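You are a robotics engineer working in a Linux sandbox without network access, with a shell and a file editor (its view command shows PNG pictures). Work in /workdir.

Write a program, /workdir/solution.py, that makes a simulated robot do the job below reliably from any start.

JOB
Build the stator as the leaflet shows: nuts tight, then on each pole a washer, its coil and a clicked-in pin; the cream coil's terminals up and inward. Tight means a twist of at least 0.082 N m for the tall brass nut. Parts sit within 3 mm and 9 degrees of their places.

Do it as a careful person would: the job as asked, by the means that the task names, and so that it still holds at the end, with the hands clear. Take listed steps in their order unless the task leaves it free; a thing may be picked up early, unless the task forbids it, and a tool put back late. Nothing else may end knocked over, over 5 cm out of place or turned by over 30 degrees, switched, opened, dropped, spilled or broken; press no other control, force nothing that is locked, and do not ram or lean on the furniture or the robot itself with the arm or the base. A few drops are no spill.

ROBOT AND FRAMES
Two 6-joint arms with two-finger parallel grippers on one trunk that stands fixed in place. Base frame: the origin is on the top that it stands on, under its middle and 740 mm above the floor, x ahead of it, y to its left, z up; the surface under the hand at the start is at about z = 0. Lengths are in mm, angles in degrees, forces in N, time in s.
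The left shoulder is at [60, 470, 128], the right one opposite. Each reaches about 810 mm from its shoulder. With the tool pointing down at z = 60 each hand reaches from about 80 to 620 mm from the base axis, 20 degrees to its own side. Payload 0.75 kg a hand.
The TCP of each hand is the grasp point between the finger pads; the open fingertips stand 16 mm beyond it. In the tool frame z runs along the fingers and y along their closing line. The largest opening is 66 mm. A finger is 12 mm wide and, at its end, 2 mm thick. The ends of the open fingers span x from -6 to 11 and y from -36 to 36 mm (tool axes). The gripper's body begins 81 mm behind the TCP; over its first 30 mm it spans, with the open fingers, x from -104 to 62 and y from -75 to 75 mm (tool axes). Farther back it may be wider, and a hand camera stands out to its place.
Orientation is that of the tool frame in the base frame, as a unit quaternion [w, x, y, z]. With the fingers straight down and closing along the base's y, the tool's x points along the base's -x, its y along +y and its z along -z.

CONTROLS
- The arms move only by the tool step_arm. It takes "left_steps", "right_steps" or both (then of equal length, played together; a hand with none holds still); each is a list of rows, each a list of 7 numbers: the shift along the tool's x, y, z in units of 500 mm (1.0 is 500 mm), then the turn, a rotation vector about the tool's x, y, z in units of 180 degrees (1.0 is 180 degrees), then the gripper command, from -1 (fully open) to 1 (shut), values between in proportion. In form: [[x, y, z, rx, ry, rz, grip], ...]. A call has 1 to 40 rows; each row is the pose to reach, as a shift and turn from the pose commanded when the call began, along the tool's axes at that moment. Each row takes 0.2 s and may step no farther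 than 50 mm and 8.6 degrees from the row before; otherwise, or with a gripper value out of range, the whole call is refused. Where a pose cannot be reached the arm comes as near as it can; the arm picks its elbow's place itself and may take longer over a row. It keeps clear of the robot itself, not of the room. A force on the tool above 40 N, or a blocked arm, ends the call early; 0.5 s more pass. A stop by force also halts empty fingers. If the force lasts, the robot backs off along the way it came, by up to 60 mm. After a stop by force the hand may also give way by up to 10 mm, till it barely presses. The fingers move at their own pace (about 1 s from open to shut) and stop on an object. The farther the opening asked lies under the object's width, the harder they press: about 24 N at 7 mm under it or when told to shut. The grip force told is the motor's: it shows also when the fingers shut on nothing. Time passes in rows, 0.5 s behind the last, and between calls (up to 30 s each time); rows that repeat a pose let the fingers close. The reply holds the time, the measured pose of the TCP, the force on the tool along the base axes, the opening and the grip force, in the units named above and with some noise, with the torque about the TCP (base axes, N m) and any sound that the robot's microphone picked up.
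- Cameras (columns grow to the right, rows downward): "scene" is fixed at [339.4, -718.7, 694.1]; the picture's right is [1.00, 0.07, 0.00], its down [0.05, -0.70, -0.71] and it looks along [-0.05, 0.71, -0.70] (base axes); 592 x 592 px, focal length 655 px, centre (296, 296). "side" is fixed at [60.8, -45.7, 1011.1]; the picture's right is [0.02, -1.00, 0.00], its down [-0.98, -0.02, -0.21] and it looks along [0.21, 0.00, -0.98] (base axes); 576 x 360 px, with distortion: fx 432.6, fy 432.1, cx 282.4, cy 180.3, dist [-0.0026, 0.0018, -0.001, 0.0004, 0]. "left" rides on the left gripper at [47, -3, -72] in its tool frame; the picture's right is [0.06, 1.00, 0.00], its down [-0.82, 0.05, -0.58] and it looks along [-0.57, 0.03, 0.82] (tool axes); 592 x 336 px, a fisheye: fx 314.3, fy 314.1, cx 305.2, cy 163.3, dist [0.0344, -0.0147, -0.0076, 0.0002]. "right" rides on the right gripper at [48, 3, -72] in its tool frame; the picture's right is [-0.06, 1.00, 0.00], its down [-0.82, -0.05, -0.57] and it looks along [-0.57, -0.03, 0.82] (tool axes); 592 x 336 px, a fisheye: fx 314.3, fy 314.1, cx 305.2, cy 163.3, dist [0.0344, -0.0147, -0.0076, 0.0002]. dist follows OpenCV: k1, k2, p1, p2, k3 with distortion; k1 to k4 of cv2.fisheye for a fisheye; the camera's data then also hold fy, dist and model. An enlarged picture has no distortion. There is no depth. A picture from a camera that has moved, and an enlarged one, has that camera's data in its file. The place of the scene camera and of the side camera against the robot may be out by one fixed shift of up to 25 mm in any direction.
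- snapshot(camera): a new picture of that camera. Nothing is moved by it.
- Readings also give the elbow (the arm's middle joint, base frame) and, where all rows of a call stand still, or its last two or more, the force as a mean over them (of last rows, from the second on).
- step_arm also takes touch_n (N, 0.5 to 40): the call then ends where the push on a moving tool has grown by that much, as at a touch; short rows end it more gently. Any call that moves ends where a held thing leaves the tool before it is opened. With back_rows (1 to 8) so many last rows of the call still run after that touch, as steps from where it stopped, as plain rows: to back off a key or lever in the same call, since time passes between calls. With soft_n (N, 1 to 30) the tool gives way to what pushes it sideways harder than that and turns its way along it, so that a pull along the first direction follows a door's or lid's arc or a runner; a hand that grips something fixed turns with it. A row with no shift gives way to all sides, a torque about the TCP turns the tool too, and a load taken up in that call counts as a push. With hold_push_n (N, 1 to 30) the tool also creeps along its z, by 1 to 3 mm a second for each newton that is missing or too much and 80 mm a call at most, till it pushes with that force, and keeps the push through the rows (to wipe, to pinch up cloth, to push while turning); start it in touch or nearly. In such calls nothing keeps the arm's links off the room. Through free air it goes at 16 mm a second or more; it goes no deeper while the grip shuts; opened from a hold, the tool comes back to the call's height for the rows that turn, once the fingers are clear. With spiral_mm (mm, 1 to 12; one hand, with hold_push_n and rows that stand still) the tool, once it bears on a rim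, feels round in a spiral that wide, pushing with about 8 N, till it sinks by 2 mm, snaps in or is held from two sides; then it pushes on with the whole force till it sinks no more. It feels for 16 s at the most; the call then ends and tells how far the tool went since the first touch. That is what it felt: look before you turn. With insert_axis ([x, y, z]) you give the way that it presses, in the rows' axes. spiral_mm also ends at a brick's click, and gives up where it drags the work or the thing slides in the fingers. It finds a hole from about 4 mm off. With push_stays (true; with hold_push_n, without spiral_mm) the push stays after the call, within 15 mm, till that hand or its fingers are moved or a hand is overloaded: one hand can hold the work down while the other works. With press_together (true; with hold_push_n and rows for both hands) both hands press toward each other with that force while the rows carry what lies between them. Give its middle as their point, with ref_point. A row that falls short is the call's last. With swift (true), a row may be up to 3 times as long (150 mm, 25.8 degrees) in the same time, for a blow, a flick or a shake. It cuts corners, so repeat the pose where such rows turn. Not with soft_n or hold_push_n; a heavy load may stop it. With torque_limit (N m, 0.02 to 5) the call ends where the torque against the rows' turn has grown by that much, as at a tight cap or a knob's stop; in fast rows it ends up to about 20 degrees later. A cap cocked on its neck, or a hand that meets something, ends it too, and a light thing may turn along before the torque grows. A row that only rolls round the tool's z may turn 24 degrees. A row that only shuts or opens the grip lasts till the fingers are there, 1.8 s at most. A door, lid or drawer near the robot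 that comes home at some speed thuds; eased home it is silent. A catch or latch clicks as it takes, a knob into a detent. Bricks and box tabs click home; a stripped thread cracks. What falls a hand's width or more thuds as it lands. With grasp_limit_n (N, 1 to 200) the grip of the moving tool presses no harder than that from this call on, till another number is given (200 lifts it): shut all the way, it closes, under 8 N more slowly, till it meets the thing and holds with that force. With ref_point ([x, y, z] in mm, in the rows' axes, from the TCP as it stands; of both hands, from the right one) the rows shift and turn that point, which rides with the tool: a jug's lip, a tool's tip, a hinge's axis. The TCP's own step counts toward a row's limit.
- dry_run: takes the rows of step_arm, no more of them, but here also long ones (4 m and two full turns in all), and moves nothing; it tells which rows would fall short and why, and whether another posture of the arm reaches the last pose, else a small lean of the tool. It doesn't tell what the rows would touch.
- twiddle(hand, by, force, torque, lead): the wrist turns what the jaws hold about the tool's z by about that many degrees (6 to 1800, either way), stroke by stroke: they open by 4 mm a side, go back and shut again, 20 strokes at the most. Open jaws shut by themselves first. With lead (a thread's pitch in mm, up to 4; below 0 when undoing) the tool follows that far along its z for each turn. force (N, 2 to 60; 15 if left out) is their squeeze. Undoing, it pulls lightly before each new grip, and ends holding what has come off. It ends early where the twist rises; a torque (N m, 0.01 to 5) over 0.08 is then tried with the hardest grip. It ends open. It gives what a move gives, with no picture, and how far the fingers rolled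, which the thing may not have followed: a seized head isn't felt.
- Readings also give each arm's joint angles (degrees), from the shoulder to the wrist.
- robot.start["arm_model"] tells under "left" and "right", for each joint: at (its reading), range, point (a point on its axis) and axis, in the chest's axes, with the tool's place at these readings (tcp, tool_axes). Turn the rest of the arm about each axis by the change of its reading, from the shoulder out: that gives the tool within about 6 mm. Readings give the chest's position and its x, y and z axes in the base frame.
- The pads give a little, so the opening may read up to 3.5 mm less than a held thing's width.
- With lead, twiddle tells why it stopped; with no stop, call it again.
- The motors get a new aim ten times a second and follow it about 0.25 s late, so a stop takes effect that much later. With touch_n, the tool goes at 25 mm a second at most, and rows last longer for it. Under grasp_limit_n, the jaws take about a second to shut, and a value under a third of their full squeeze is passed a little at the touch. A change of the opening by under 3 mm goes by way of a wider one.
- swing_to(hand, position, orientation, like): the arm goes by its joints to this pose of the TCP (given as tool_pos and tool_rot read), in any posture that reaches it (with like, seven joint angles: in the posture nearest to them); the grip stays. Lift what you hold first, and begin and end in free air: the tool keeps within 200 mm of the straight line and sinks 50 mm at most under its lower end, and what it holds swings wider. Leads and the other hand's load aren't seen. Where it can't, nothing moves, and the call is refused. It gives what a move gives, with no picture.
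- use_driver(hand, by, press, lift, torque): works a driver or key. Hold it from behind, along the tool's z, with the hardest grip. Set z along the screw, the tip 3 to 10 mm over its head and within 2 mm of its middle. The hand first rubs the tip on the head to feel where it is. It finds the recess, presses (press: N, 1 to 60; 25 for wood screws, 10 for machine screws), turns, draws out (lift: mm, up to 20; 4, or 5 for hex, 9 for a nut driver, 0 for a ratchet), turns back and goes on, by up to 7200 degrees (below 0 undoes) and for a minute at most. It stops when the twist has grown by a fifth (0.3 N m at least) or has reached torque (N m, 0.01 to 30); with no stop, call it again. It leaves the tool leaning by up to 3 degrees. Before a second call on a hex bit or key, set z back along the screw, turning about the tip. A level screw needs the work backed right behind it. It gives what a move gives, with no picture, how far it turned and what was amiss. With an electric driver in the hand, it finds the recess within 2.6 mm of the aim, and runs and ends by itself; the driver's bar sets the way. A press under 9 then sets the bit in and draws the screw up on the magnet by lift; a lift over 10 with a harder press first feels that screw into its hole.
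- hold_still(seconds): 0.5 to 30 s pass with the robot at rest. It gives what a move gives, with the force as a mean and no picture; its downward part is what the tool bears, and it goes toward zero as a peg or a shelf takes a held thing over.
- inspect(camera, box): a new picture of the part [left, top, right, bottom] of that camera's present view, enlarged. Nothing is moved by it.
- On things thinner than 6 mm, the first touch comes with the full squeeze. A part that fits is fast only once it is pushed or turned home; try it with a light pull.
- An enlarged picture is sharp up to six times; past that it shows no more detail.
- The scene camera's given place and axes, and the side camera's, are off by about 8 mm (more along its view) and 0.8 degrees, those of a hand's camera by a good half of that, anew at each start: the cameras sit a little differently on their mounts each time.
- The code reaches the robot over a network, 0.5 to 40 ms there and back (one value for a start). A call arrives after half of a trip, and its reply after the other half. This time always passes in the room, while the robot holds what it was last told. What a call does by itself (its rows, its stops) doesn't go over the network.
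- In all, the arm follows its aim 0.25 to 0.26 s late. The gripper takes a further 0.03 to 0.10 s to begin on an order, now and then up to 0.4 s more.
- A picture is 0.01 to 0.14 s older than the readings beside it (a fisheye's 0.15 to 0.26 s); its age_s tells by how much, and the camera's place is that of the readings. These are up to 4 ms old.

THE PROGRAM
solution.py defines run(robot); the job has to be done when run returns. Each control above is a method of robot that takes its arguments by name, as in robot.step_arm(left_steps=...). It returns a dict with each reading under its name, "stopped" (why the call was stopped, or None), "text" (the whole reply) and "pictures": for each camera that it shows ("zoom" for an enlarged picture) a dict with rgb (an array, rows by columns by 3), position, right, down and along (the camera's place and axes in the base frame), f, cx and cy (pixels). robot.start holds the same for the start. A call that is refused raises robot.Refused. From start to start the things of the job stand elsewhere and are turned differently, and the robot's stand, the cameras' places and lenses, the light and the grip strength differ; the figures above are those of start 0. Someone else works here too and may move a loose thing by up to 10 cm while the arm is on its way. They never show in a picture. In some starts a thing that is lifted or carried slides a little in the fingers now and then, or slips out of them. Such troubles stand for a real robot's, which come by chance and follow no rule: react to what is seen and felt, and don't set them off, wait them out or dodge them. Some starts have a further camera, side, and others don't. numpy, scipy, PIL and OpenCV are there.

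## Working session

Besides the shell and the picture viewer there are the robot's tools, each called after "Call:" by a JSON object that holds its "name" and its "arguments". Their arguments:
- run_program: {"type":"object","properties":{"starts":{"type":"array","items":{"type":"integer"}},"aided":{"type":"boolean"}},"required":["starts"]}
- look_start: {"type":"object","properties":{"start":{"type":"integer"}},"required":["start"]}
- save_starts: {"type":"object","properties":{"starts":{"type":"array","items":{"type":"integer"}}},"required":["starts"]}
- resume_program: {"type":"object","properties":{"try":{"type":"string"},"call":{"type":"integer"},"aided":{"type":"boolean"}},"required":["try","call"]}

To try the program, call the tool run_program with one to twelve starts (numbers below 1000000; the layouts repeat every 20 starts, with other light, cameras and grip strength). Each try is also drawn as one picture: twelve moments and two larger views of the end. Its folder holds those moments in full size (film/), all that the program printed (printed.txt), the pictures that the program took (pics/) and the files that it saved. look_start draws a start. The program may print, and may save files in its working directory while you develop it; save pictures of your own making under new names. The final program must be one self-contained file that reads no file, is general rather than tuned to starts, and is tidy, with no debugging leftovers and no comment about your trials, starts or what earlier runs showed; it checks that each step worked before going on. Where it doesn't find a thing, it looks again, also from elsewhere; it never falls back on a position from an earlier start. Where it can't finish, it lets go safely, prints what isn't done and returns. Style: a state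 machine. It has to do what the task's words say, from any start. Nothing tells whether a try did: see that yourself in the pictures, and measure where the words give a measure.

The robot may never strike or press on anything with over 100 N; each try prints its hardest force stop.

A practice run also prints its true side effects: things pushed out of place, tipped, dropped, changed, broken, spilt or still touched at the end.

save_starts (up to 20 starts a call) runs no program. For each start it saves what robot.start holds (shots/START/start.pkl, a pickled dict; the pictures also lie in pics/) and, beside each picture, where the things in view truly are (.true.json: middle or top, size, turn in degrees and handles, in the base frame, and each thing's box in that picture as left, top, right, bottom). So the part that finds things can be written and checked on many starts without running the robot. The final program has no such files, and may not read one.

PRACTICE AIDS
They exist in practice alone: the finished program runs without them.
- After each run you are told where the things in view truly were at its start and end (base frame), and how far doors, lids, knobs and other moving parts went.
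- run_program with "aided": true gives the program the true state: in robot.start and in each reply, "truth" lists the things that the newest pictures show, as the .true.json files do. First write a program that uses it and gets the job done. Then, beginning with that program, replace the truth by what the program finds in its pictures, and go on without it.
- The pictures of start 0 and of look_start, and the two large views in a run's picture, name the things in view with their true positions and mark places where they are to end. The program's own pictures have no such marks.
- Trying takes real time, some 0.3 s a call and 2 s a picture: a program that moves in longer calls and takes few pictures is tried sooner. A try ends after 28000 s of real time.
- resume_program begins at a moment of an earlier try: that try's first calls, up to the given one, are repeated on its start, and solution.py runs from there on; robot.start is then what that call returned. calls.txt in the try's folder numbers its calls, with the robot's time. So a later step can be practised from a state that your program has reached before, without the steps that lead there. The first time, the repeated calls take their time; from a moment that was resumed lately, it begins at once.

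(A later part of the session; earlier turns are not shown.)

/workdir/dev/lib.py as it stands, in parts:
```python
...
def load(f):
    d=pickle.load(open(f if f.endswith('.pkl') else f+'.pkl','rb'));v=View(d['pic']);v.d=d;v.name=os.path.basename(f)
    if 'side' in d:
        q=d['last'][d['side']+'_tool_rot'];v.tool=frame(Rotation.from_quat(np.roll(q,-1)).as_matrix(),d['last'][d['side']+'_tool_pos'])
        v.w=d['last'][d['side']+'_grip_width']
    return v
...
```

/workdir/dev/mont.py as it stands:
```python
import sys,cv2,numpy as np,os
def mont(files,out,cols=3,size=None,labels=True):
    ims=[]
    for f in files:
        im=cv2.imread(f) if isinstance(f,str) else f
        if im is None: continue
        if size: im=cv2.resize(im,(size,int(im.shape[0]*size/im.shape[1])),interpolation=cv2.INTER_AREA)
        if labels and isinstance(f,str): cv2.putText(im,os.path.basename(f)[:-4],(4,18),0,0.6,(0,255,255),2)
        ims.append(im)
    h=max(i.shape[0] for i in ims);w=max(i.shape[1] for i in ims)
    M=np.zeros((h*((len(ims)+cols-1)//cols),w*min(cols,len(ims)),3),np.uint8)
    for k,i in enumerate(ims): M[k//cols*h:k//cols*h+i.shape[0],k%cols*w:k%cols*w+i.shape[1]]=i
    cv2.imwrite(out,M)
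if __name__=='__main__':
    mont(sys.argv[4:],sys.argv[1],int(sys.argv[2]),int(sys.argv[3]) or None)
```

```bash
cd /workdir; cat dev/harness.py dev/common.py dev/exp_c.py dev/lib.py dev/exp_w.py
```

```text
import pickle,time,os,glob
np.set_printoptions(precision=2, suppress=True, linewidth=200)
class Spy:
    """dev only: counts calls, logs replies"""
    def __init__(s,robot,n=0): s.r=robot;s.start=robot.start;s.Refused=robot.Refused;s.n=n;s.last=robot.start;s.truth=robot.start.get('truth');s.calls=[]
    def __getattr__(s,name):
        if name.startswith('__'): raise AttributeError(name)
        f=getattr(s.r,name)
        def g(**k):
            s.n+=1
            r=f(**k)
            if 'time' in r: s.last=r
            if r.get('truth'): s.truth=r['truth']
            s.calls.append((s.n,name,{a:b for a,b in k.items()},{a:b for a,b in r.items() if a not in('pictures',)}))
            return r
        return g
NV=[0]
def keep(view,name,**k):
    NV[0]+=1
    d=dict(view.__dict__,slopes={},maps={},**k);pickle.dump(d,open('%s.pkl'%name,'wb'))
def show(arm,tag,goal=None):
    print(tag,'t%.1f'%arm.robot.last['time'],'#%d'%arm.robot.n,gap(goal,arm.pose()) if goal is not None else arm.pose()[:3,3],'F',arm.force,'w',arm.width,'g',arm.robot.last[arm.side+'_grasp_force'],arm.stopped or '')
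def park(arm,blocks=()):
    travel(arm,arm.solve(shift(280,arm.links.shoulder[1],270)@turn(y=180))[0],list(blocks))
def calibrate(robot,arms):
    cal=Calibration(arms,(320,-20));shape=fixture_shape()
    wall=[Block(shift(420,0,0)@turn(y=25)@shift(50,0,170),(50,400,170)),Block(shift(300,0,30),(400,400,45))]+TRUNK
    for a in arms: park(a,wall[1:]*0)
    for a in arms:
        seen=[]
        for k in range(5):
            q,cams=viewpoints(a,cal.fixture()[:3,3]+[0,0,30],[340] if not cal.sightings else [250] if not seen else [220],wall,(0,15,30,40))
            if not seen: i=(cams[:,2,2]*0+a.pose(q)[:,2,2]+np.abs(q[:,5]+90)/300).argmin()
            else:
                far=np.min([norm((q-p)[:,3:]*[1.5,1.5,0.6]) for p in seen],0);i=(far-8*effort(a,q)).argmax()
            travel(a,q[i],wall);t0=time.process_time();ok,view=cal.sight(a,shape);seen.append(q[i]);keep(view,'cal_%s%d'%(a.side[0],k))
            ok or print('cal failed',a.side,k)
        park(a,wall)
    print(cal.values[24:])
    return cal
import json
TK={'five-pole core':(CORE,90,0),'red pole washer':(WASHER,0,0),'cream source coil':(CREAM,0,0),'copper lighting coil':(COPPER,0,0),'green charging coil':(GREEN,0,0),'black pickup':(PICKUP,-90,0),'tall brass nut':(NUT,0,0),'yellow locking pin':(PIN,0,0)}
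def start_no(): return int(os.getcwd().split('start')[-1].split('_')[0])
def truth_parts(robot):
    T=[t for c in robot.calls for t in c[3].get('truth') or []]+list(robot.start.get('truth') or [])
    for f in glob.glob('/workdir/shots/%d/pics/*.true.json'%(start_no()%20)): T+=json.load(open(f))['things']
    P=[]
    for t in T:
        if t['name'] in TK:
            k,dy,_=TK[t['name']]
            if not any(p.kind is k and norm(p.pose[:2,3]-t['centre'][:2])<9 for p in P): P.append(Part(k,shift(*t['centre'][:2],k.height)@turn(z=t['yaw']+dy)))
    return P
def told(robot,name,near=None):
    T=[t for t in robot.truth or [] if name in t['name']]
    if near is not None and T: T=[min(T,key=lambda t:norm(np.array(t['centre'])-near))]
    return [(t['centre'],t['yaw'],t['tilt'],t['foot_top_z']) for t in T]
def overlay(view,name,items,txt=''):
    im=view.rgb[:,:,::-1].copy();back=inv(view.pose)
    for sh,T,*bl in items:
        o=Outline(view,sh,back@T,[(a,back@b) for a,b in (bl[0] if bl else ())],most=500)
        if len(o.rows)<1: continue
        m,c=o.nearest_edges(2)
        for p,ok in zip(o.pixels,(np.abs(m)<1.2)&(c>0.2)): cv2.circle(im,tuple((p*8).astype(int)),7,(0,255,0) if ok else (0,0,255),-1,cv2.LINE_AA,3)
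    cv2.putText(im,txt,(4,40),0,0.7,(0,255,255),2);cv2.imwrite(name+'.png',im);keep(view,name)
class Pick(pickle.Pickler):
    def persistent_id(s,o):
        if isinstance(o,Spy): return 'robot'
        if isinstance(o,Kind): return o.name
        if isinstance(o,type) and globals().get(o.__name__) is o and o.__module__==Spy.__module__: return 'class '+o.__name__
def checkpoint(robot,name,state):
    def strip(o): return o
    with open(name+'.ck','wb') as f: Pick(f).dump((robot.n,state))
    print('CHECKPOINT',name,'call',robot.n)
def restore(robot,path):
    class U(pickle.Unpickler):
        def persistent_load(s,k): return robot if k=='robot' else globals()[k[6:]] if k.startswith('class ') else [x for x,_,_ in TK.values() if x.name==k][0]
    robot.n,state=U(open(path,'rb')).load();return state
LEAF=lambda F:Block(shift(F[0,3]+140,0,0)@turn(y=25)@shift(50,0,170),(50,200,170))
def world(F,parts,skip=None): return TRUNK+[b.moved(F) for b in FIXTURE_BLOCKS]+[b for p in parts if p is not skip for b in p.blocks()]+[LEAF(F)]
def choose(A,part,seats,tilt=0,pref=lambda T:0):
    best=None
    for tw in part.kind.twins:
        for g,t,w in zip(part.kind.grips,part.kind.tilts,part.kind.widths):
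            if t!=tilt or (part.pose@tw@g)[2,2]>-.5: continue
            for s in seats:
                q,ok=reachable(A,np.array([part.pose@tw@g,shift(z=45)@part.pose@tw@g,s@g,shift(z=30)@s@g]),5)
                c=np.abs(q[:,5]).max()+pref(s@g)
                if ok.all() and (best is None or c<best[0]): best=(c,tw,g,w,s)
    part.pose=part.pose@best[1];return best[2:]
def pick(robot,A,part,G,w,blocks,slack=(.8,.8,.8,1.5,1.5,1.5),tag='p'):
    K=part.kind;A.opening=w+12
    travel(A,A.solve(shift(z=45-min(20,(part.pose@G@shift(z=15))[2,3]))@part.pose@G)[0],blocks)
    c=carry(part.pose,K.corners);v=A.look(np.vstack([c+d for d in lattice((-4,4),(-4,4),[0])]));fit=locate(v,K.shape,[part.pose],spread((2,2,1),(1,1,3)))
    overlay(v,tag+'0',[(K.shape,fit.pose)]);print(K.name,'%.2f'%fit.quality,gap(part.pose,fit.pose));part.pose=fit.pose
    T=part.pose@G;A.line(T,8);n=robot.n;ok=A.settle(T,slack=slack,axes=T[:3,:3]);show(A,'settled %d %d'%(ok,robot.n-n),T)
    A.relax();A.fingers(0);show(A,'shut',T);held=inv(A.pose())@part.pose
    A.line(shift(z=35)@T,6);return held
def both(robot,A,part,held,F,base,others,target,tag):
    K=part.kind;P=A.pose()@held
    v=A.look(np.vstack([carry(P,K.corners*1.2),target+lattice((-22,22),(-22,22),[0])]));fit=locate(v,K.shape,[P],spread((1,.5,1),(1.5,4,1.5),inv(held)@shift(*PAD)))
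    bl=[(K.shape,fit.pose)]+others
    f2=locate(v,base,[F],spread(0.7,0.3,inv(F)@shift(*target)),blockers=bl)
    overlay(v,tag,[(K.shape,fit.pose),(base,f2.pose,bl)]);print('held %.2f'%fit.quality,gap(P,fit.pose),'base %.2f'%f2.quality,f2.count,carry(f2.pose@inv(F),target)-target,gap(F,f2.pose)[3:])
    return inv(A.pose())@fit.pose,f2.pose if f2.quality>.6 else F
def extra(r): return [l for l in r['text'].split('\n') if not l.startswith(('left_','right_','chest','time','truth','right joints','left joints'))]
def run(robot):
    robot=Spy(robot)
    arms,cal,parts,F,base,C=restore(robot,'/workdir/runs/017_start0/w.ck');A=arms[0]
    others=[(p.kind.shape,p.pose) for p in parts if p.pose[2,3]>40 and p.kind is not CORE]
    W=[p for p in parts if p.kind is WASHER][1];seat=F@C@turn(z=180)@shift(POLE_ROOT+.8)
    G=shift(5,0,2)@turn(z=180)@turn(y=180)@shift(*-PAD);A.opening=42
    T=seat@shift(7.7)@G;travel(A,A.solve(shift(z=30)@T)[0],world(F,parts,W));A.line(T,6);A.settle(T);A.fingers(0);show(A,'regrip',T)
    A.line(seat@G,2.5);show(A,'home',seat@G);A.relax();A.fingers(42);A.line(shift(z=30)@A.pose(),8)
    v=A.look(carry(seat,WASHER.corners*1.3));fit=locate(v,WASHER.shape,[seat@shift(x,0,-1) for x in (2,6)],spread((2,1,.5),(2,6,4)),blockers=[(base,F)])
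    overlay(v,'cw',[(WASHER.shape,fit.pose,[(base,F)])]);print('%.2f'%fit.quality,gap(seat,fit.pose),told(robot,'washer',seat[:3,3]));W.pose=fit.pose
    for n,(K,i,ang) in enumerate(((CREAM,0,180),(COPPER,1,-108))):
        W=[p for p in parts if p.kind is K][i];rel=C@turn(z=ang)@shift(POLE_ROOT+WASHER_T+COIL_T/2);seat=F@rel
        G,w,seat=choose(A,W,[seat],0,lambda T:-500*T[:3,0]@seat[:3,0])
        held=pick(robot,A,W,G,w,world(F,parts,W),tag='p%d'%n)
        travel(A,A.solve(seat@shift(41,0,35)@inv(held))[0],world(F,parts,W),carry(held,K.corners))
        A.line(seat@shift(41)@inv(held),8)
        held,F=both(robot,A,W,held,F,base,others,carry(seat,(15,0,0)),'b%d0'%n);seat=F@rel;P=carry(held,(-9,0,0));ax=seat[:3,:3];print('held',gap(inv(G),held))
        def st(tag): print(tag,'#%d'%robot.n,gap(seat,A.pose()@held),A.force,A.width)
        k=robot.n;print(A.settle(seat@shift(35.5)@inv(held),P,(1.5,.8,.45,1.5,2,2),ax),robot.n-k);st('settled')
        A.inch(seat@shift(27)@inv(held),P,(1.5,.8,.45,3,3,3),ax,rows=3);st('inch')
        A.line(seat@shift(-3)@inv(held),4);st('in')
        A.relax();A.fingers(44);A.line(shift(z=30)@A.pose(),8)
        v=A.look(carry(seat,K.corners*1.3));fit=locate(v,K.shape,[seat@shift(x,0,-1) for x in (0,3)],spread((2,1,.5),(2,3,3)),blockers=[(base,F)])
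        overlay(v,'c%d'%n,[(K.shape,fit.pose,[(base,F)])]);print('%.2f'%fit.quality,gap(seat,fit.pose),told(robot,K.name.split()[0],seat[:3,3]));W.pose=fit.pose;others.append((K.shape,W.pose))
    W=[p for p in parts if p.kind is PIN][0];rel=C@turn(z=180)@shift(PIN_RADIUS,0,6);seat=F@rel
    G,w,seat=choose(A,W,[seat],0,lambda T:-500*T[:3,0]@seat[:3,0])
    held=pick(robot,A,W,G,w,world(F,parts,W),tag='p2')
    travel(A,A.solve(seat@shift(0,0,35)@inv(held))[0],world(F,parts,W),carry(held,PIN.corners));A.line(seat@shift(0,0,18)@inv(held),8)
    held,F=both(robot,A,W,held,F,base,others,seat[:3,3],'b2');print('held',gap(inv(G),held))
    checkpoint(robot,'pin',(arms,cal,parts,F,base,C,held,rel,others))
import itertools,copy,pickle,glob,os,sys,time
for f in ('a_geom','b_shape','c_view','d_link','e_parts','f_arm','g_room','h_sight'): exec(open(f'/workdir/src/{f}.py').read())
exec(open('/workdir/dev/models0.py').read())
sys.path.insert(0,'/workdir/dev')
from mont import mont
np.set_printoptions(precision=2,suppress=True,linewidth=200)
def load(f):
    d=pickle.load(open(f if f.endswith('.pkl') else f+'.pkl','rb'));v=View(d['pic']);v.d=d;v.name=os.path.basename(f)
    if 'side' in d:
        q=d['last'][d['side']+'_tool_rot'];v.tool=frame(Rotation.from_quat(np.roll(q,-1)).as_matrix(),d['last'][d['side']+'_tool_pos'])
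        v.w=d['last'][d['side']+'_grip_width']
    return v
def darkmask(v):
    g=cv2.GaussianBlur(v.rgb.max(2),(0,0),1.5)<62
    n,l,st,_=cv2.connectedComponentsWithStats(g.astype(np.uint8))
    m=np.isin(l,[i for i in range(1,n) if st[i,4]>2500 and (st[i,0]==0 or st[i,0]+st[i,2]==v.size[0])])
    v.free=~(cv2.dilate(m.astype(np.uint8),np.ones((9,9)))>0)
def draw(v,items,txt='',im=None):
    im=v.rgb[:,:,::-1].copy() if im is None else im
    for it in items:
        o=Outline(v,it[0],it[1],it[2] if len(it)>2 else (),most=1500)
        if len(o.rows)<1: continue
        m,c=o.nearest_edges(2)
        for p,ok in zip(o.pixels,(np.abs(m)<1.2)&(c>0.2)): cv2.circle(im,tuple((p*8).astype(int)),6,(0,255,0) if ok else (0,0,255),-1,cv2.LINE_AA,3)
    cv2.putText(im,txt,(4,18),0,0.6,(0,255,255),2)
    return im
def bundle(mk,P,views,poses,free,it=8,blockers=None,prior=1.0,hold=0.02,maker=None):
    P=dict(P);P0=dict(P);poses=list(poses)
    for k in range(it):
        reach=[8,6,5,4,3,2,2,2,2,2][min(k,9)] if it>4 else 2
        sh=mk(P);D=[]
        for n in free:
            for e in (1e-6,-1e-6,1e-8):
                Q=dict(P);Q[n]+=e;sq=mk(Q,False).samples
                if len(sq)==len(sh.samples): break
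            dd=(sq[:,:3]-sh.samples[:,:3])/e;dd[np.abs(dd).max(1)>200]=0;D.append(dd)
        D=np.stack(D,-1);sh.samples=np.c_[sh.samples,np.arange(len(sh.samples))]
        n=len(free);N=n+6*len(views);Js=[];ms=[];cs=[]
        for i,v in enumerate(views):
            o=Outline(v,sh,poses[i],blockers(poses[i]) if blockers else (),most=1500);m,c=o.nearest_edges(reach)
            sl=np.einsum('ni,nij->nj',o.normals,o.change);J=np.zeros((len(m),N))
            J[:,:n]=np.einsum('ni,nij->nj',sl[:,:3],D[o.rows[:,14].astype(int)]);J[:,n+6*i:n+6*i+6]=sl
            Js.append(J);ms.append(m);cs.append(c)
        J=np.vstack(Js);m=np.concatenate(ms);c=np.concatenate(cs);x=np.zeros(N)
        S=np.diag(np.r_[np.full(n,prior),np.tile(np.broadcast_to(hold,6),len(views))])
        for _ in range(4):
            w=c/(1+((m-J@x)/(0.4*reach))**2)**2
            H=J.T*w@J+S;x=np.linalg.solve(H,J.T@(w*m))
        for j,nm in enumerate(free):P[nm]+=x[j]
        poses=[p@nudge(x[n+6*i:n+6*i+6]) for i,p in enumerate(poses)]
    sd=np.sqrt(np.diag(np.linalg.inv(H))[:n])
    print(' '.join('%s=%.2f(%.2f)'%(k,P[k],s) for k,s in zip(free,sd)),'rms',np.sqrt((w*m*m).sum()/w.sum()))
    return P,poses
def locate(v,sh,world,reach=30,yaws=(0,),cov=None):
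    best=None
    for a in yaws:
        T=inv(v.pose)@world@turn(z=a)
        T,sc=slide(v,sh,T,reach)
        C=spread(3,3)+spread((0,0,8),0,inv(T)) if cov is None else cov
        T=search(v,sh,T,C);f=refine(v,sh,T,C*4)
        if best is None or f.quality>best.quality:best=f
    return best
def run(robot):
    robot=Spy(robot)
    arms,cal,parts,F,base,held,seat=restore(robot,'/workdir/runs/015_start0/nut.ck');A=arms[0];S=A.links.sign
    A.lose_step();A.fingers(22)
    def leads(tag):
        o=[]
        for s in (1,-1):
            A.follow([A.q+s*k*np.array([.5,-1,-.5,1,1,1]) for k in (1,2,3)],rest=False);o.append(A.order-A.rest_order(A.q))
        print(tag,(o[0]+o[1])/2,(o[0]-o[1])/2)
    A.line(shift(z=50)@A.pose(),8);leads('after stop');A.regain_step();leads('after swing')
    nut=[p for p in parts if p.kind is NUT][1];nut.pose=seat;core=[p for p in parts if p.kind is CORE][0];C=inv(F)@core.pose;print(gap(EYE,C))
    others=[(NUT.shape,seat)]
    for n,(ang,tilt,sgn) in enumerate(((-108,0,1),(180,0,1),(-36,0,1))):
        W=[p for p in parts if p.kind is WASHER][n];rel=C@turn(z=ang)@shift(POLE_ROOT+.8);seat=F@rel
        G,w,seat=choose(A,W,[seat],tilt,lambda T:-500*sgn*T[:3,0]@seat[:3,0])
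        held=pick(robot,A,W,G,w,world(F,parts,W),tag='p%d'%n)
        travel(A,A.solve(seat@shift(42,0,35)@inv(held))[0],world(F,parts,W),carry(held,WASHER.corners))
        A.line(seat@shift(42)@inv(held),8)
        held,F=both(robot,A,W,held,F,base,others,carry(seat,(25,0,0)),'b%d0'%n);seat=F@rel;P=held[:3,3];ax=seat[:3,:3];print('held',gap(inv(G),held))
        def st(tag): print(tag,'#%d'%robot.n,gap(seat,A.pose()@held),A.force,A.width)
        k=robot.n;print(A.settle(seat@shift(37)@inv(held),P,(1.5,.8,.45,1.5,2,2),ax),robot.n-k);st('settled')
        A.inch(seat@shift(30)@inv(held),P,(1.5,.8,.45,3,3,3),ax,rows=3);st('inch')
        if n==0: both(robot,A,W,held,F,base,others,carry(seat,(25,0,0)),'b%d1'%n)
        A.line(seat@shift(3)@inv(held),4);st('in')
        A.relax();A.fingers(42);A.line(shift(z=30)@A.pose(),8)
        v=A.look(carry(seat,WASHER.corners*1.3));fit=locate(v,WASHER.shape,[seat@shift(x,0,-1) for x in (2,6)],spread((2,1,.5),(2,6,4)),blockers=[(base,F)])
        overlay(v,'c%d'%n,[(WASHER.shape,fit.pose,[(base,F)])]);print('%.2f'%fit.quality,gap(seat,fit.pose),told(robot,'washer',seat[:3,3]));W.pose=fit.pose
    checkpoint(robot,'w',(arms,cal,parts,F,base,C))
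```

View /workdir/start0/pics/000_scene.png

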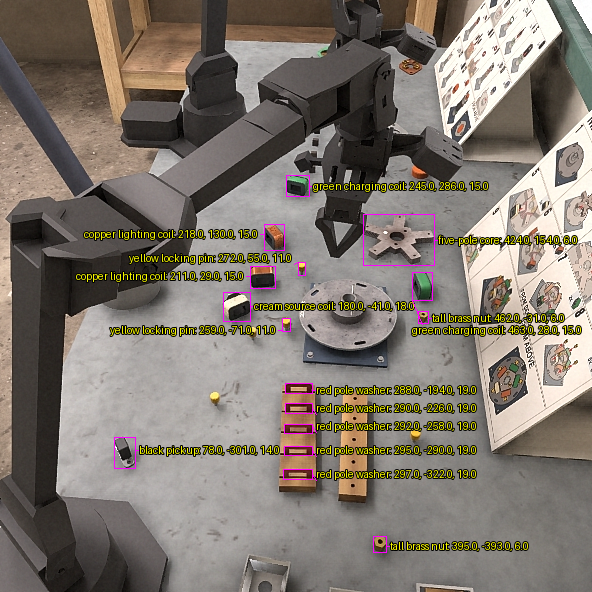

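```bash
cd /workdir; ls runs/005_start0 runs/013_start0 runs/017_start0 runs/018_start0 runs/018_start0/pics; cat runs/018_start0/printed.txt; cat dev/models0.py; python3 -c "
import json
for t in json.load(open('shots/0/pics/000_scene.true.json'))['things']: print(t)"
```

```text
runs/005_start0:
c0.pkl
c0.png
c1.pkl
c1.png
c2.pkl
c2.png
c3.pkl
c3.png
c4.pkl
c4.png
c5.pkl
c5.png
calls.txt
f0.pkl
f0.png
f3.pkl
f3.png
f4.pkl
f4.png
f5.pkl
f5.png
f6.pkl
f6.png
f7.pkl
f7.png
film
film.png
g0.pkl
g0.png
g1.pkl
g1.png
g2.pkl
g2.png
k0.pkl
k0.png
k1.pkl
k1.png
k2.pkl
k2.png
k3.pkl
k3.png
n0.pkl
n0.png
n1.pkl
n1.png
o0.pkl
o0.png
o1.pkl
o1.png
p0.pkl
p0.png
p1.pkl
p1.png
pics
printed.txt
r0.pkl
r0.png
r1.pkl
r1.png
r2.pkl
r2.png
r3.pkl
r3.png
solution.py
w0.pkl
w0.png
w1.pkl
w1.png
w2.pkl
w2.png
w3.pkl
w3.png

runs/013_start0:
b0.pkl
b0.png
b1.pkl
b1.png
calls.txt
f0.pkl
f0.png
f1.pkl
f1.png
f2.pkl
f2.png
film
film.png
nut.ck
p0.pkl
p0.png
pics
printed.txt
solution.py

runs/017_start0:
b00.pkl
b00.png
b01.pkl
b01.png
b10.pkl
b10.png
b20.pkl
b20.png
c0.pkl
c0.png
c1.pkl
c1.png
c2.pkl
c2.png
calls.txt
film
film.png
p00.pkl
p00.png
p10.pkl
p10.png
p20.pkl
p20.png
pics
printed.txt
solution.py
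w.ck

runs/018_start0:
b00.pkl
b00.png
b10.pkl
b10.png
b2.pkl
b2.png
c0.pkl
c0.png
c1.pkl
c1.png
calls.txt
cw.pkl
cw.png
film
film.png
p00.pkl
p00.png
p10.pkl
p10.png
p20.pkl
p20.png
pics
pin.ck
printed.txt
solution.py

runs/018_start0/pics:
250_zoom.json
250_zoom.png
259_zoom.json
259_zoom.png
261_zoom.json
261_zoom.png
270_zoom.json
270_zoom.png
281_zoom.json
281_zoom.png
283_zoom.json
283_zoom.png
290_zoom.json
290_zoom.png
298_zoom.json
298_zoom.png
300_zoom.json
300_zoom.png
308_zoom.json
308_zoom.png
regrip t378.6 #208 [-0.2  -0.05  0.25 -0.06 -0.09 -0.24] F [ 0.4  1.2 -0.7] w 33.5 g 24.1 
home t380.5 #209 [ 0.9  -0.06  0.06  0.07  0.32 -0.06] F [-2.9 -4.1 -0.4] w 33.5 g 23.9 
0.81 [-0.6   0.3  -1.4   0.12  0.54  1.91] [([318.0, -50.0, 47.0], -179.0, 0, [34.0, 61.0])]
cream coil 0.67 [-0.75  0.76 -2.12 -0.17 -0.55 -0.43]
settled 1 1 t394.5 #217 [-0.73  0.02 -0.47  0.5  -0.34 -0.03] F [0.3 1.9 0. ] w 49.7 g 0.0 
shut t396.5 #219 [-0.86 -0.18 -0.47  0.58 -0.42 -0.02] F [-0.2  1.4  0.1] w 36.4 g 23.9 
held 0.72 [-0.15  0.81 -0.07  0.27  0.85 -0.32] base 0.75 118 [0.48 0.25 0.88] [-0.08  0.01 -0.07]
held [ 0.8   0.51 -0.52 -0.31  0.43 -0.34]
True 4
settled #227 [35.7   0.86  0.25 -1.18  0.46 -0.03] [-0.2 -0.2 -0.8] 36.4
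inch #228 [30.33 -0.67  0.59 -2.18  0.77 -0.01] [-2.   1.1  0.8] 36.4
in #229 [28.52 -2.19 -2.57  1.41 -2.98  0.64] [-27.  -18.1  -0.4] 36.7
0.24 [-1.59  0.37 -0.73  1.   -1.51  0.74] [([227.0, -42.0, 11.0], -89.0, 90, [0.0, 22.0])]
copper coil 0.65 [-1.65  0.8  -2.77 -0.49 -0.11 -0.25]
settled 1 0 t427.9 #236 [ 0.63 -0.69 -0.37  0.11 -0.14  0.  ] F [0.  2.1 0.8] w 49.7 g 0.1 
shut t429.8 #238 [ 0.87 -0.69 -0.5  -0.03 -0.14  0.12] F [ 0.3 -2.4  0.6] w 36.4 g 23.7 
held 0.64 [ 0.9   1.19  1.29 -0.7  -0.15  0.19] base 0.71 183 [-0.41 -0.04 -0.21] [-0.15  0.08 -0.24]
held [ 0.06  0.51  0.79 -0.67 -0.29  0.31]
True 1
settled #243 [34.88 -0.06 -0.1  -0.22  1.25 -0.11] [-0.4 -0.2 -0.1] 36.4
inch #244 [30.7   0.61 -0.66 -0.17  2.52 -0.22] [-1.8 -5.   1.4] 36.4
in #245 [-2.06  0.35 -2.52 -0.12 -0.35  0.09] [-3.3 -5.9 -1.6] 36.4
0.56 [-0.97 -0.02 -2.76  0.63  0.31 -0.29] [([335.0, -87.0, 47.0], -109.0, 0, [33.0, 62.0])]
pin 0.06 [-2.69 -0.48  0.19 -0.03 -0.02  0.03]
settled 1 1 t457.1 #253 [ 0.41 -0.37  0.21  0.04  0.21 -0.14] F [ 0.2  2.1 -0.2] w 24.5 g 0.0 
shut t459.1 #255 [-0.13 -0.1  -0.03 -0.22  0.21 -0.14] F [-0.1 -2.2 -0.2] w 0.0 g 16.8 
held 0.27 [ 1.79 -0.72 -0.86 -1.32  0.81 -0.01] base 0.84 194 [0.18 0.44 0.52] [-0.16  0.12 -0.53]
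held [ 1.86 -0.76 -0.91 -1.1   1.01 -0.15]
CHECKPOINT pin call 259
SIDE = turn(x=90) @ turn(y=90)   # outline x -> part y, outline y -> part z, extrusion -> part x
def m_fixture(p, solids=True):
    s = Shape(1.5); P=p
    s.loft(circle(P['R'], n=120), [(P['zp']-P['tp'],0),(P['zp']-P['cp'],0),(P['zp'],P['cp'])], creases=[0,1,1])
    for a in (P['a1'],P['a2'],-P['a1'],-P['a2']):
        s.mark(spun(oblong(P['sw'],P['sl'],P['sw']-0.01,6)+[P['rs'],0],a),P['zp'],1)
    s.loft(circle(P['Rb'],n=64),[(P['zp'],0),(P['zb'],0)],creases=[None,1])
    s.loft(circle(P['Rh'],n=48),[(P['zb'],0),(P['zh']-P['ch'],0),(P['zh'],P['Rh']-P['Rt'])],creases=[None,0,1])
    s.mark(circle(P['Ri'],n=48),P['zh'],0)
    for sg in (1,-1):
        at=turn(z=sg*P['ast'])@shift(P['rst'])
        s.loft(circle(P['Rs'],n=24),[(P['zb'],0),(P['zs']-P['cs'],0),(P['zs'],P['cs'])],at,creases=[None,0,1])
        dw=shift(P['xd'],sg*P['yd'])
        s.loft(circle(P['Rd'],n=24),[(P['zp'],0),(P['zd']-P['cd'],0),(P['zd'],P['cd'])],dw,creases=[1,0,1])
        if solids: s.solid(circle(P['Rs']),P['zb'],P['zs'],at); s.solid(circle(P['Rd']),P['zp'],P['zd'],dw)
    s.loft(oblong(P['hb'],P['hb2']),[(0,0),(P['tb']-1,0),(P['tb'],1)],creases=[0,0,0],sides=False)
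    if solids:
        s.solid(circle(P['R'],n=120),P['zp']-P['tp'],P['zp']);s.solid(circle(P['Rb']),P['zp'],P['zb']);s.solid(circle(P['Rh']),P['zb'],P['zh']-1)
    return s
P_fixture=dict(R=78,zp=28,tp=4,cp=1,a1=72,a2=144,sw=3,sl=9,rs=69,Rb=27,zb=44,Rh=12,zh=58,ch=3,Rt=10.5,Ri=8.5,ast=72,rst=21,Rs=2.5,zs=67,cs=1,xd=68,yd=13,Rd=2,zd=36,cd=1,hb=70,hb2=70,tb=6)
def core_outline(P):
    h,a,R,c,c2=P['hw'],P['ap'],P['R'],P['c'],P['c2']
    arm=np.array([[a,-h],[R-c2,-h],[R,-h+c],[R,h-c],[R-c2,h],[a,h],[a,a*np.tan(36*RAD)]])
    return np.vstack([spun(arm,180+72*k) for k in range(5)])
def m_core(P,solids=True):
    s=Shape(1.2);o=core_outline(P);t=P['t']/2
    s.loft(o,[(-t,0),(t,0)])
    s.loft(circle(P['Rc'],n=48),[(-t,0),(t,0)],hole=True)
    for k in range(5): s.mark(spun(circle(P['Rp'],P['rp'],n=24),180+72*k),t,1)
    for a in (1,-1): s.mark(spun(circle(P['Rs'],P['rs'],n=24),a*P['ast']),t,1)
    s.mark(circle(P['Rd'],-P['rd'],n=24),t,-1)
    if solids:s.solid(o,-t,t,holes=[circle(P['Rc'])])
    return s
P_core=dict(hw=9.5,ap=28,R=62,c=1.5,c2=1.5,t=12,Rc=12.5,Rp=2.3,rp=55.3,Rs=2.8,rs=21,ast=72,Rd=3.5,rd=21)
def m_washer(P,solids=True):
    s=Shape(0.8);o=oblong(P['hy'],P['hz'],P['r'],6);b=oblong(P['by'],P['bz']);t=P['t']/2
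    s.loft(o,[(-t,0),(t,0)],SIDE,sides=False);s.loft(b,[(-t,0),(t,0)],SIDE,hole=True,sides=False)
    if solids:s.solid(o,-t,t,SIDE,[b])
    return s
P_washer=dict(hy=17.5,hz=13.5,r=4,by=10.3,bz=6.8,t=1.6)
def m_coil(P,solids=True):
    s=Shape(0.8);o=oblong(P['hy'],P['hz'],P['r'],6);b=oblong(P['by'],P['bz']);h=P['hx'];t=P['t'];e=P['e']
    for R in (EYE,turn(z=180)):
        s.loft(o,[(h-t,e),(h-t+e,0),(h-e,0),(h,e)],R@SIDE,creases=[0,0,0,0],sides=False)
        s.mark(b,h,0,R@SIDE)
        if solids:s.solid(o,h-t,h,R@SIDE,[b])
    w=oblong(P['wy'],P['wz'],P['wr'],6)
    s.loft(w,[(-h+t,0),(h-t,0)],SIDE,creases=[1,1],sides=False)
    if solids:s.solid(w,-h+t,h-t,SIDE,[b])
    return s
P_coil=dict(hy=19,hz=15,r=5.5,by=10.5,bz=7,hx=9.5,t=1.4,e=0.4,wy=18,wz=14,wr=5)
def m_nut(P,solids=True):
    s=Shape(0.5);o=spun(circle(P['af']/2/np.cos(30*RAD),n=6),30);h=P['h']/2
    s.loft(o,[(-h,0),(h,0)]);s.mark(circle(P['Ri']),h,1);s.mark(circle(P['Ri']),h,1,turn(x=180))
    if solids:s.solid(o,-h,h)
    return s
P_nut=dict(af=12,h=12,Ri=2.7)
def m_pin(P,solids=True):
    s=Shape(0.4)
    s.loft(circle(P['R'],n=48),[(0,0),(P['H']-P['c'],0),(P['H'],P['c2'])])
    s.loft(circle(P['r']),[(-P['L'],P['t2']),(-P['L']+P['t'],0),(0,0)],creases=[0,0,None])
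    if solids:s.solid(circle(P['R']),0,P['H']-0.7);s.solid(circle(P['r']),-P['L']+.5,0)
    return s
P_pin=dict(R=6,H=12,c=1,c2=1,r=2,L=10,t=0.6,t2=0.6)
def m_pickup(P,solids=True):
    s=Shape(0.7);f=oblong(P['fx'],P['fy'],P['fr'],2);b=oblong(P['bx'],P['by'],P['br'],3);e=P['e']
    s.loft(f,[(0,0),(P['ft'],0)],sides=False)
    for sg in(1,-1): s.mark(circle(P['Rh'],0,sg*P['yh']),P['ft'],1)
    s.loft(b,[(P['ft'],0),(P['H']-e,0),(P['H']-0.3*e,0.3*e),(P['H'],e)],creases=[1,0,0,0])
    for R in (EYE,turn(z=180)): s.mark(circle(P['Rn'],0,P['zn']),P['bx']+0.2,-1,R@SIDE)
    if solids:s.solid(f,0,P['ft']);s.solid(b,P['ft'],P['H']-.4)
    return s
P_pickup=dict(fx=6.5,fy=19,fr=4,ft=2.5,bx=6,by=9,br=1.2,e=1.2,Rh=2.4,yh=13.5,H=27,Rn=2.8,zn=17)

P_fixture.update({'R': 72.8, 'zp': 27.43, 'tp': 3.47, 'cp': 0.01, 'a1': 72, 'a2': 144, 'sw': 2.86, 'sl': 8.34, 'rs': 63.58, 'Rb': 26.11, 'zb': 43.47, 'Rh': 12.72, 'zh': 57.03, 'ch': 1.92, 'Rt': 11.13, 'Ri': 8.99, 'ast': 72.0, 'rst': 21.63, 'Rs': 2.52, 'zs': 65.14, 'cs': 1.07, 'xd': 62.62, 'yd': 14.12, 'Rd': 2.01, 'zd': 35, 'cd': 1., 'hb': 60.5, 'hb2': 82.6, 'tb': 7.11})
{'name': 'five-pole core', 'centre': [424.0, 154.0, 6.0], 'size': [123.0, 117.0, 12.0], 'yaw': -114.0, 'tilt': 0, 'foot_top_z': [0.0, 12.0], 'box': [363, 214, 434, 265]}
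{'name': 'red pole washer', 'centre': [288.0, -194.0, 19.0], 'size': [2.0, 35.0, 27.0], 'yaw': -86.0, 'tilt': 0, 'foot_top_z': [5.0, 32.0], 'box': [285, 383, 312, 393]}
{'name': 'cream source coil', 'centre': [180.0, -41.0, 18.0], 'size': [22.0, 37.0, 36.0], 'yaw': -53.0, 'tilt': 0, 'foot_top_z': [0.0, 36.0], 'box': [223, 292, 250, 321]}
{'name': 'red pole washer', 'centre': [290.0, -226.0, 19.0], 'size': [2.0, 35.0, 27.0], 'yaw': -86.0, 'tilt': 0, 'foot_top_z': [5.0, 32.0], 'box': [285, 403, 312, 413]}
{'name': 'copper lighting coil', 'centre': [218.0, 130.0, 15.0], 'size': [19.0, 38.0, 30.0], 'yaw': 35.0, 'tilt': 0, 'foot_top_z': [0.0, 30.0], 'box': [264, 224, 284, 250]}
{'name': 'red pole washer', 'centre': [292.0, -258.0, 19.0], 'size': [2.0, 35.0, 27.0], 'yaw': -86.0, 'tilt': 0, 'foot_top_z': [5.0, 32.0], 'box': [284, 424, 312, 433]}
{'name': 'green charging coil', 'centre': [245.0, 286.0, 15.0], 'size': [19.0, 38.0, 30.0], 'yaw': 74.0, 'tilt': 0, 'foot_top_z': [0.0, 30.0], 'box': [286, 175, 309, 196]}
{'name': 'red pole washer', 'centre': [295.0, -290.0, 19.0], 'size': [2.0, 35.0, 27.0], 'yaw': -86.0, 'tilt': 0, 'foot_top_z': [5.0, 32.0], 'box': [284, 446, 312, 455]}
{'name': 'green charging coil', 'centre': [463.0, 28.0, 15.0], 'size': [19.0, 38.0, 30.0], 'yaw': 13.0, 'tilt': 0, 'foot_top_z': [0.0, 30.0], 'box': [412, 272, 432, 300]}
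{'name': 'red pole washer', 'centre': [297.0, -322.0, 19.0], 'size': [2.0, 35.0, 27.0], 'yaw': -86.0, 'tilt': 0, 'foot_top_z': [5.0, 32.0], 'box': [283, 469, 312, 479]}
{'name': 'copper lighting coil', 'centre': [211.0, 29.0, 15.0], 'size': [19.0, 38.0, 30.0], 'yaw': -79.0, 'tilt': 0, 'foot_top_z': [0.0, 30.0], 'box': [250, 266, 275, 288]}
{'name': 'black pickup', 'centre': [78.0, -301.0, 14.0], 'size': [38.0, 13.0, 27.0], 'yaw': 126.0, 'tilt': 0, 'foot_top_z': [0.0, 27.0], 'box': [114, 437, 135, 468]}
{'name': 'tall brass nut', 'centre': [462.0, -31.0, 6.0], 'size': [12.0, 14.0, 12.0], 'yaw': 74.0, 'tilt': 0, 'foot_top_z': [0.0, 12.0], 'box': [418, 311, 428, 323]}
{'name': 'tall brass nut', 'centre': [395.0, -393.0, 6.0], 'size': [12.0, 14.0, 12.0], 'yaw': 136.0, 'tilt': 0, 'foot_top_z': [0.0, 12.0], 'box': [373, 536, 386, 552]}
{'name': 'yellow locking pin', 'centre': [259.0, -71.0, 11.0], 'size': [12.0, 12.0, 22.0], 'yaw': -61.0, 'tilt': 0, 'foot_top_z': [0.0, 22.0], 'box': [282, 318, 290, 331]}
{'name': 'yellow locking pin', 'centre': [272.0, 55.0, 11.0], 'size': [12.0, 12.0, 22.0], 'yaw': 102.0, 'tilt': 0, 'foot_top_z': [0.0, 22.0], 'box': [298, 262, 305, 275]}
```

```bash
cd /workdir; python3 dev/mont.py /tmp/m.png 3 520 runs/018_start0/p00.png runs/018_start0/b00.png runs/018_start0/p10.png runs/018_start0/b10.png runs/018_start0/c1.png runs/018_start0/b2.png; cat dev/mont.py
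```

```text
import sys,cv2,numpy as np,os
def mont(files,out,cols=3,size=None,labels=True):
    ims=[]
    for f in files:
        im=cv2.imread(f) if isinstance(f,str) else f
        if im is None: continue
        if size: im=cv2.resize(im,(size,int(im.shape[0]*size/im.shape[1])),interpolation=cv2.INTER_AREA)
        if labels and isinstance(f,str): cv2.putText(im,os.path.basename(f)[:-4],(4,18),0,0.6,(0,255,255),2)
        ims.append(im)
    h=max(i.shape[0] for i in ims);w=max(i.shape[1] for i in ims)
    M=np.zeros((h*((len(ims)+cols-1)//cols),w*min(cols,len(ims)),3),np.uint8)
    for k,i in enumerate(ims): M[k//cols*h:k//cols*h+i.shape[0],k%cols*w:k%cols*w+i.shape[1]]=i
    cv2.imwrite(out,M)
if __name__=='__main__':
    mont(sys.argv[4:],sys.argv[1],int(sys.argv[2]),int(sys.argv[3]) or None)
```

View /tmp/m.png

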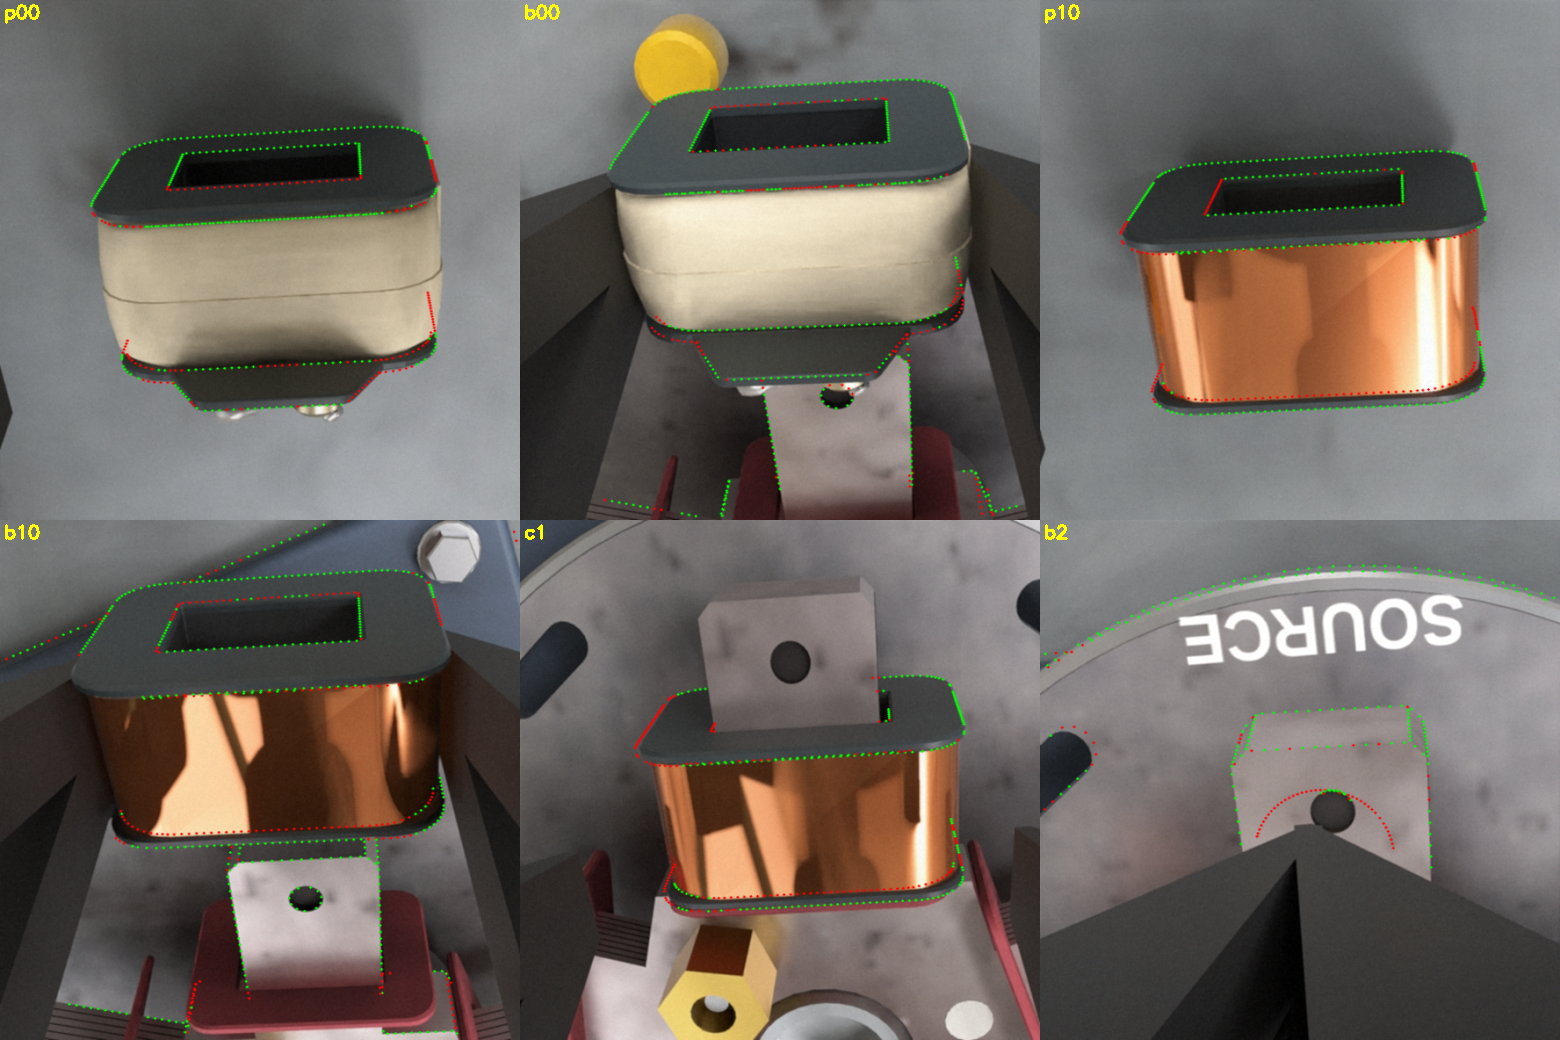

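```bash
cd /workdir; python3 dev/mont.py /tmp/m.png 4 390 runs/005_start0/k?.png runs/005_start0/g?.png runs/005_start0/o?.png runs/005_start0/w[012].png; cat dev/t9.py dev/t8.py | head -60
```

```text
exec(open('/workdir/dev/t6.py').read().split("if __name__")[0])
img=np.full((900,1800,3),255,np.uint8);cols=[(255,0,0),(0,150,0),(0,0,255),(200,0,200),(0,160,200),(0,0,0)]
A_=[];
for si,s in enumerate((0,2,3,5,6,7)):
  d=f'runs/007_start{s}/';st=pickle.load(open(d+'start.pkl','rb'));logs=pickle.load(open(d+'log.pkl','rb'))
  for side,log in logs.items():
    K=Links(st,side);G=[];Lg=[];Dn=[];Cr=[]
    for i,e in enumerate(log):
        if e['tag']=='hold':
            G.append(grav(K,e['q']));Lg.append(e['q']-e['c']);Dn.append(e['c']-log[i-2]['q']);Cr.append(e['q']-log[i-1]['q'])
    G,Lg,Dn,Cr=map(np.array,(G,Lg,Dn,Cr));o=[]
    for j in range(6):
        m=np.abs(Dn[:,j])>3;sg=np.sign(Dn[m,j]);g=G[m,j]
        A=np.c_[g,-sg] if j in(1,2,4) else -sg[:,None];x=np.linalg.lstsq(A,Lg[m,j],rcond=None)[0];o+=[*x,(Lg[m,j]-A@x).std()]
        A_.append((j,g,sg,Lg[m,j]))
        if j in(1,2,4):
            for gg,ss,l in zip(g,sg,Lg[m,j]):
                k=(1,2,4).index(j);cv2.circle(img,(int(600*k+100+gg*(50,80,300)[k]+200*(k==2)),int(600-l*200)),5,cols[si],-1 if ss>0 else 1)
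    print(s,side[0],np.array(o),'creep',np.abs(Cr).mean(0))
cv2.line(img,(0,600),(1800,600),(0,0,0))
for x in(100,700,1500):cv2.line(img,(x,0),(x,900),(0,0,0))
cv2.imwrite('pics/a.png',cv2.resize(img,None,fx=.7,fy=.7,interpolation=cv2.INTER_AREA))
exec(open('/workdir/dev/t6.py').read().split("if __name__")[0])
def both(s,use):
    DD=[data(s,side) for side in('right','left')]
    def cam(x,k,e):
        K,X,D=DD[k];y=x[12*k:12*k+12]
        return nudge(('B' in use)*x[29+6*k:35+6*k])@K.tool(e['q']+y[:6])@X@nudge(y[6:])@e['Z']
    def res(x):
        W=shift(x[24],x[25],x[28]*('z' in use))@turn(z=x[26]);R=[]
        for k,(K,X,D) in enumerate(DD):
            for e in D:
                if e['n'][0]=='m':continue
                T=e['T'].copy();T[:3,3]*=1+x[27]*('s' in use)/100
                R.append(gap(W,cam(x,k,e)@T))
        return np.array(R)
    sig=np.r_[([3]*6+[5,5,5,.5,.5,.5])*2,[999]*5,[3,3,3,.5,.5,.01]*2];x0=np.zeros(41);x0[24:26]=330,-30
    x=least_squares(lambda x:np.r_[(res(x)/[.3,.3,.3,.12,.12,.12]).ravel(),(x-x0)/sig],x0,loss='cauchy').x
    print(s,use,np.median(np.abs(res(x)),0)*1.48,'J1',x[[0,12]],'F',x[24:29],x[29:] if 'B' in use else '')
    return x,DD,cam
if __name__=='__main__':
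  for s in (0,2,3,5,6):
    for use in('','sz','szB'): both(s,use)
```

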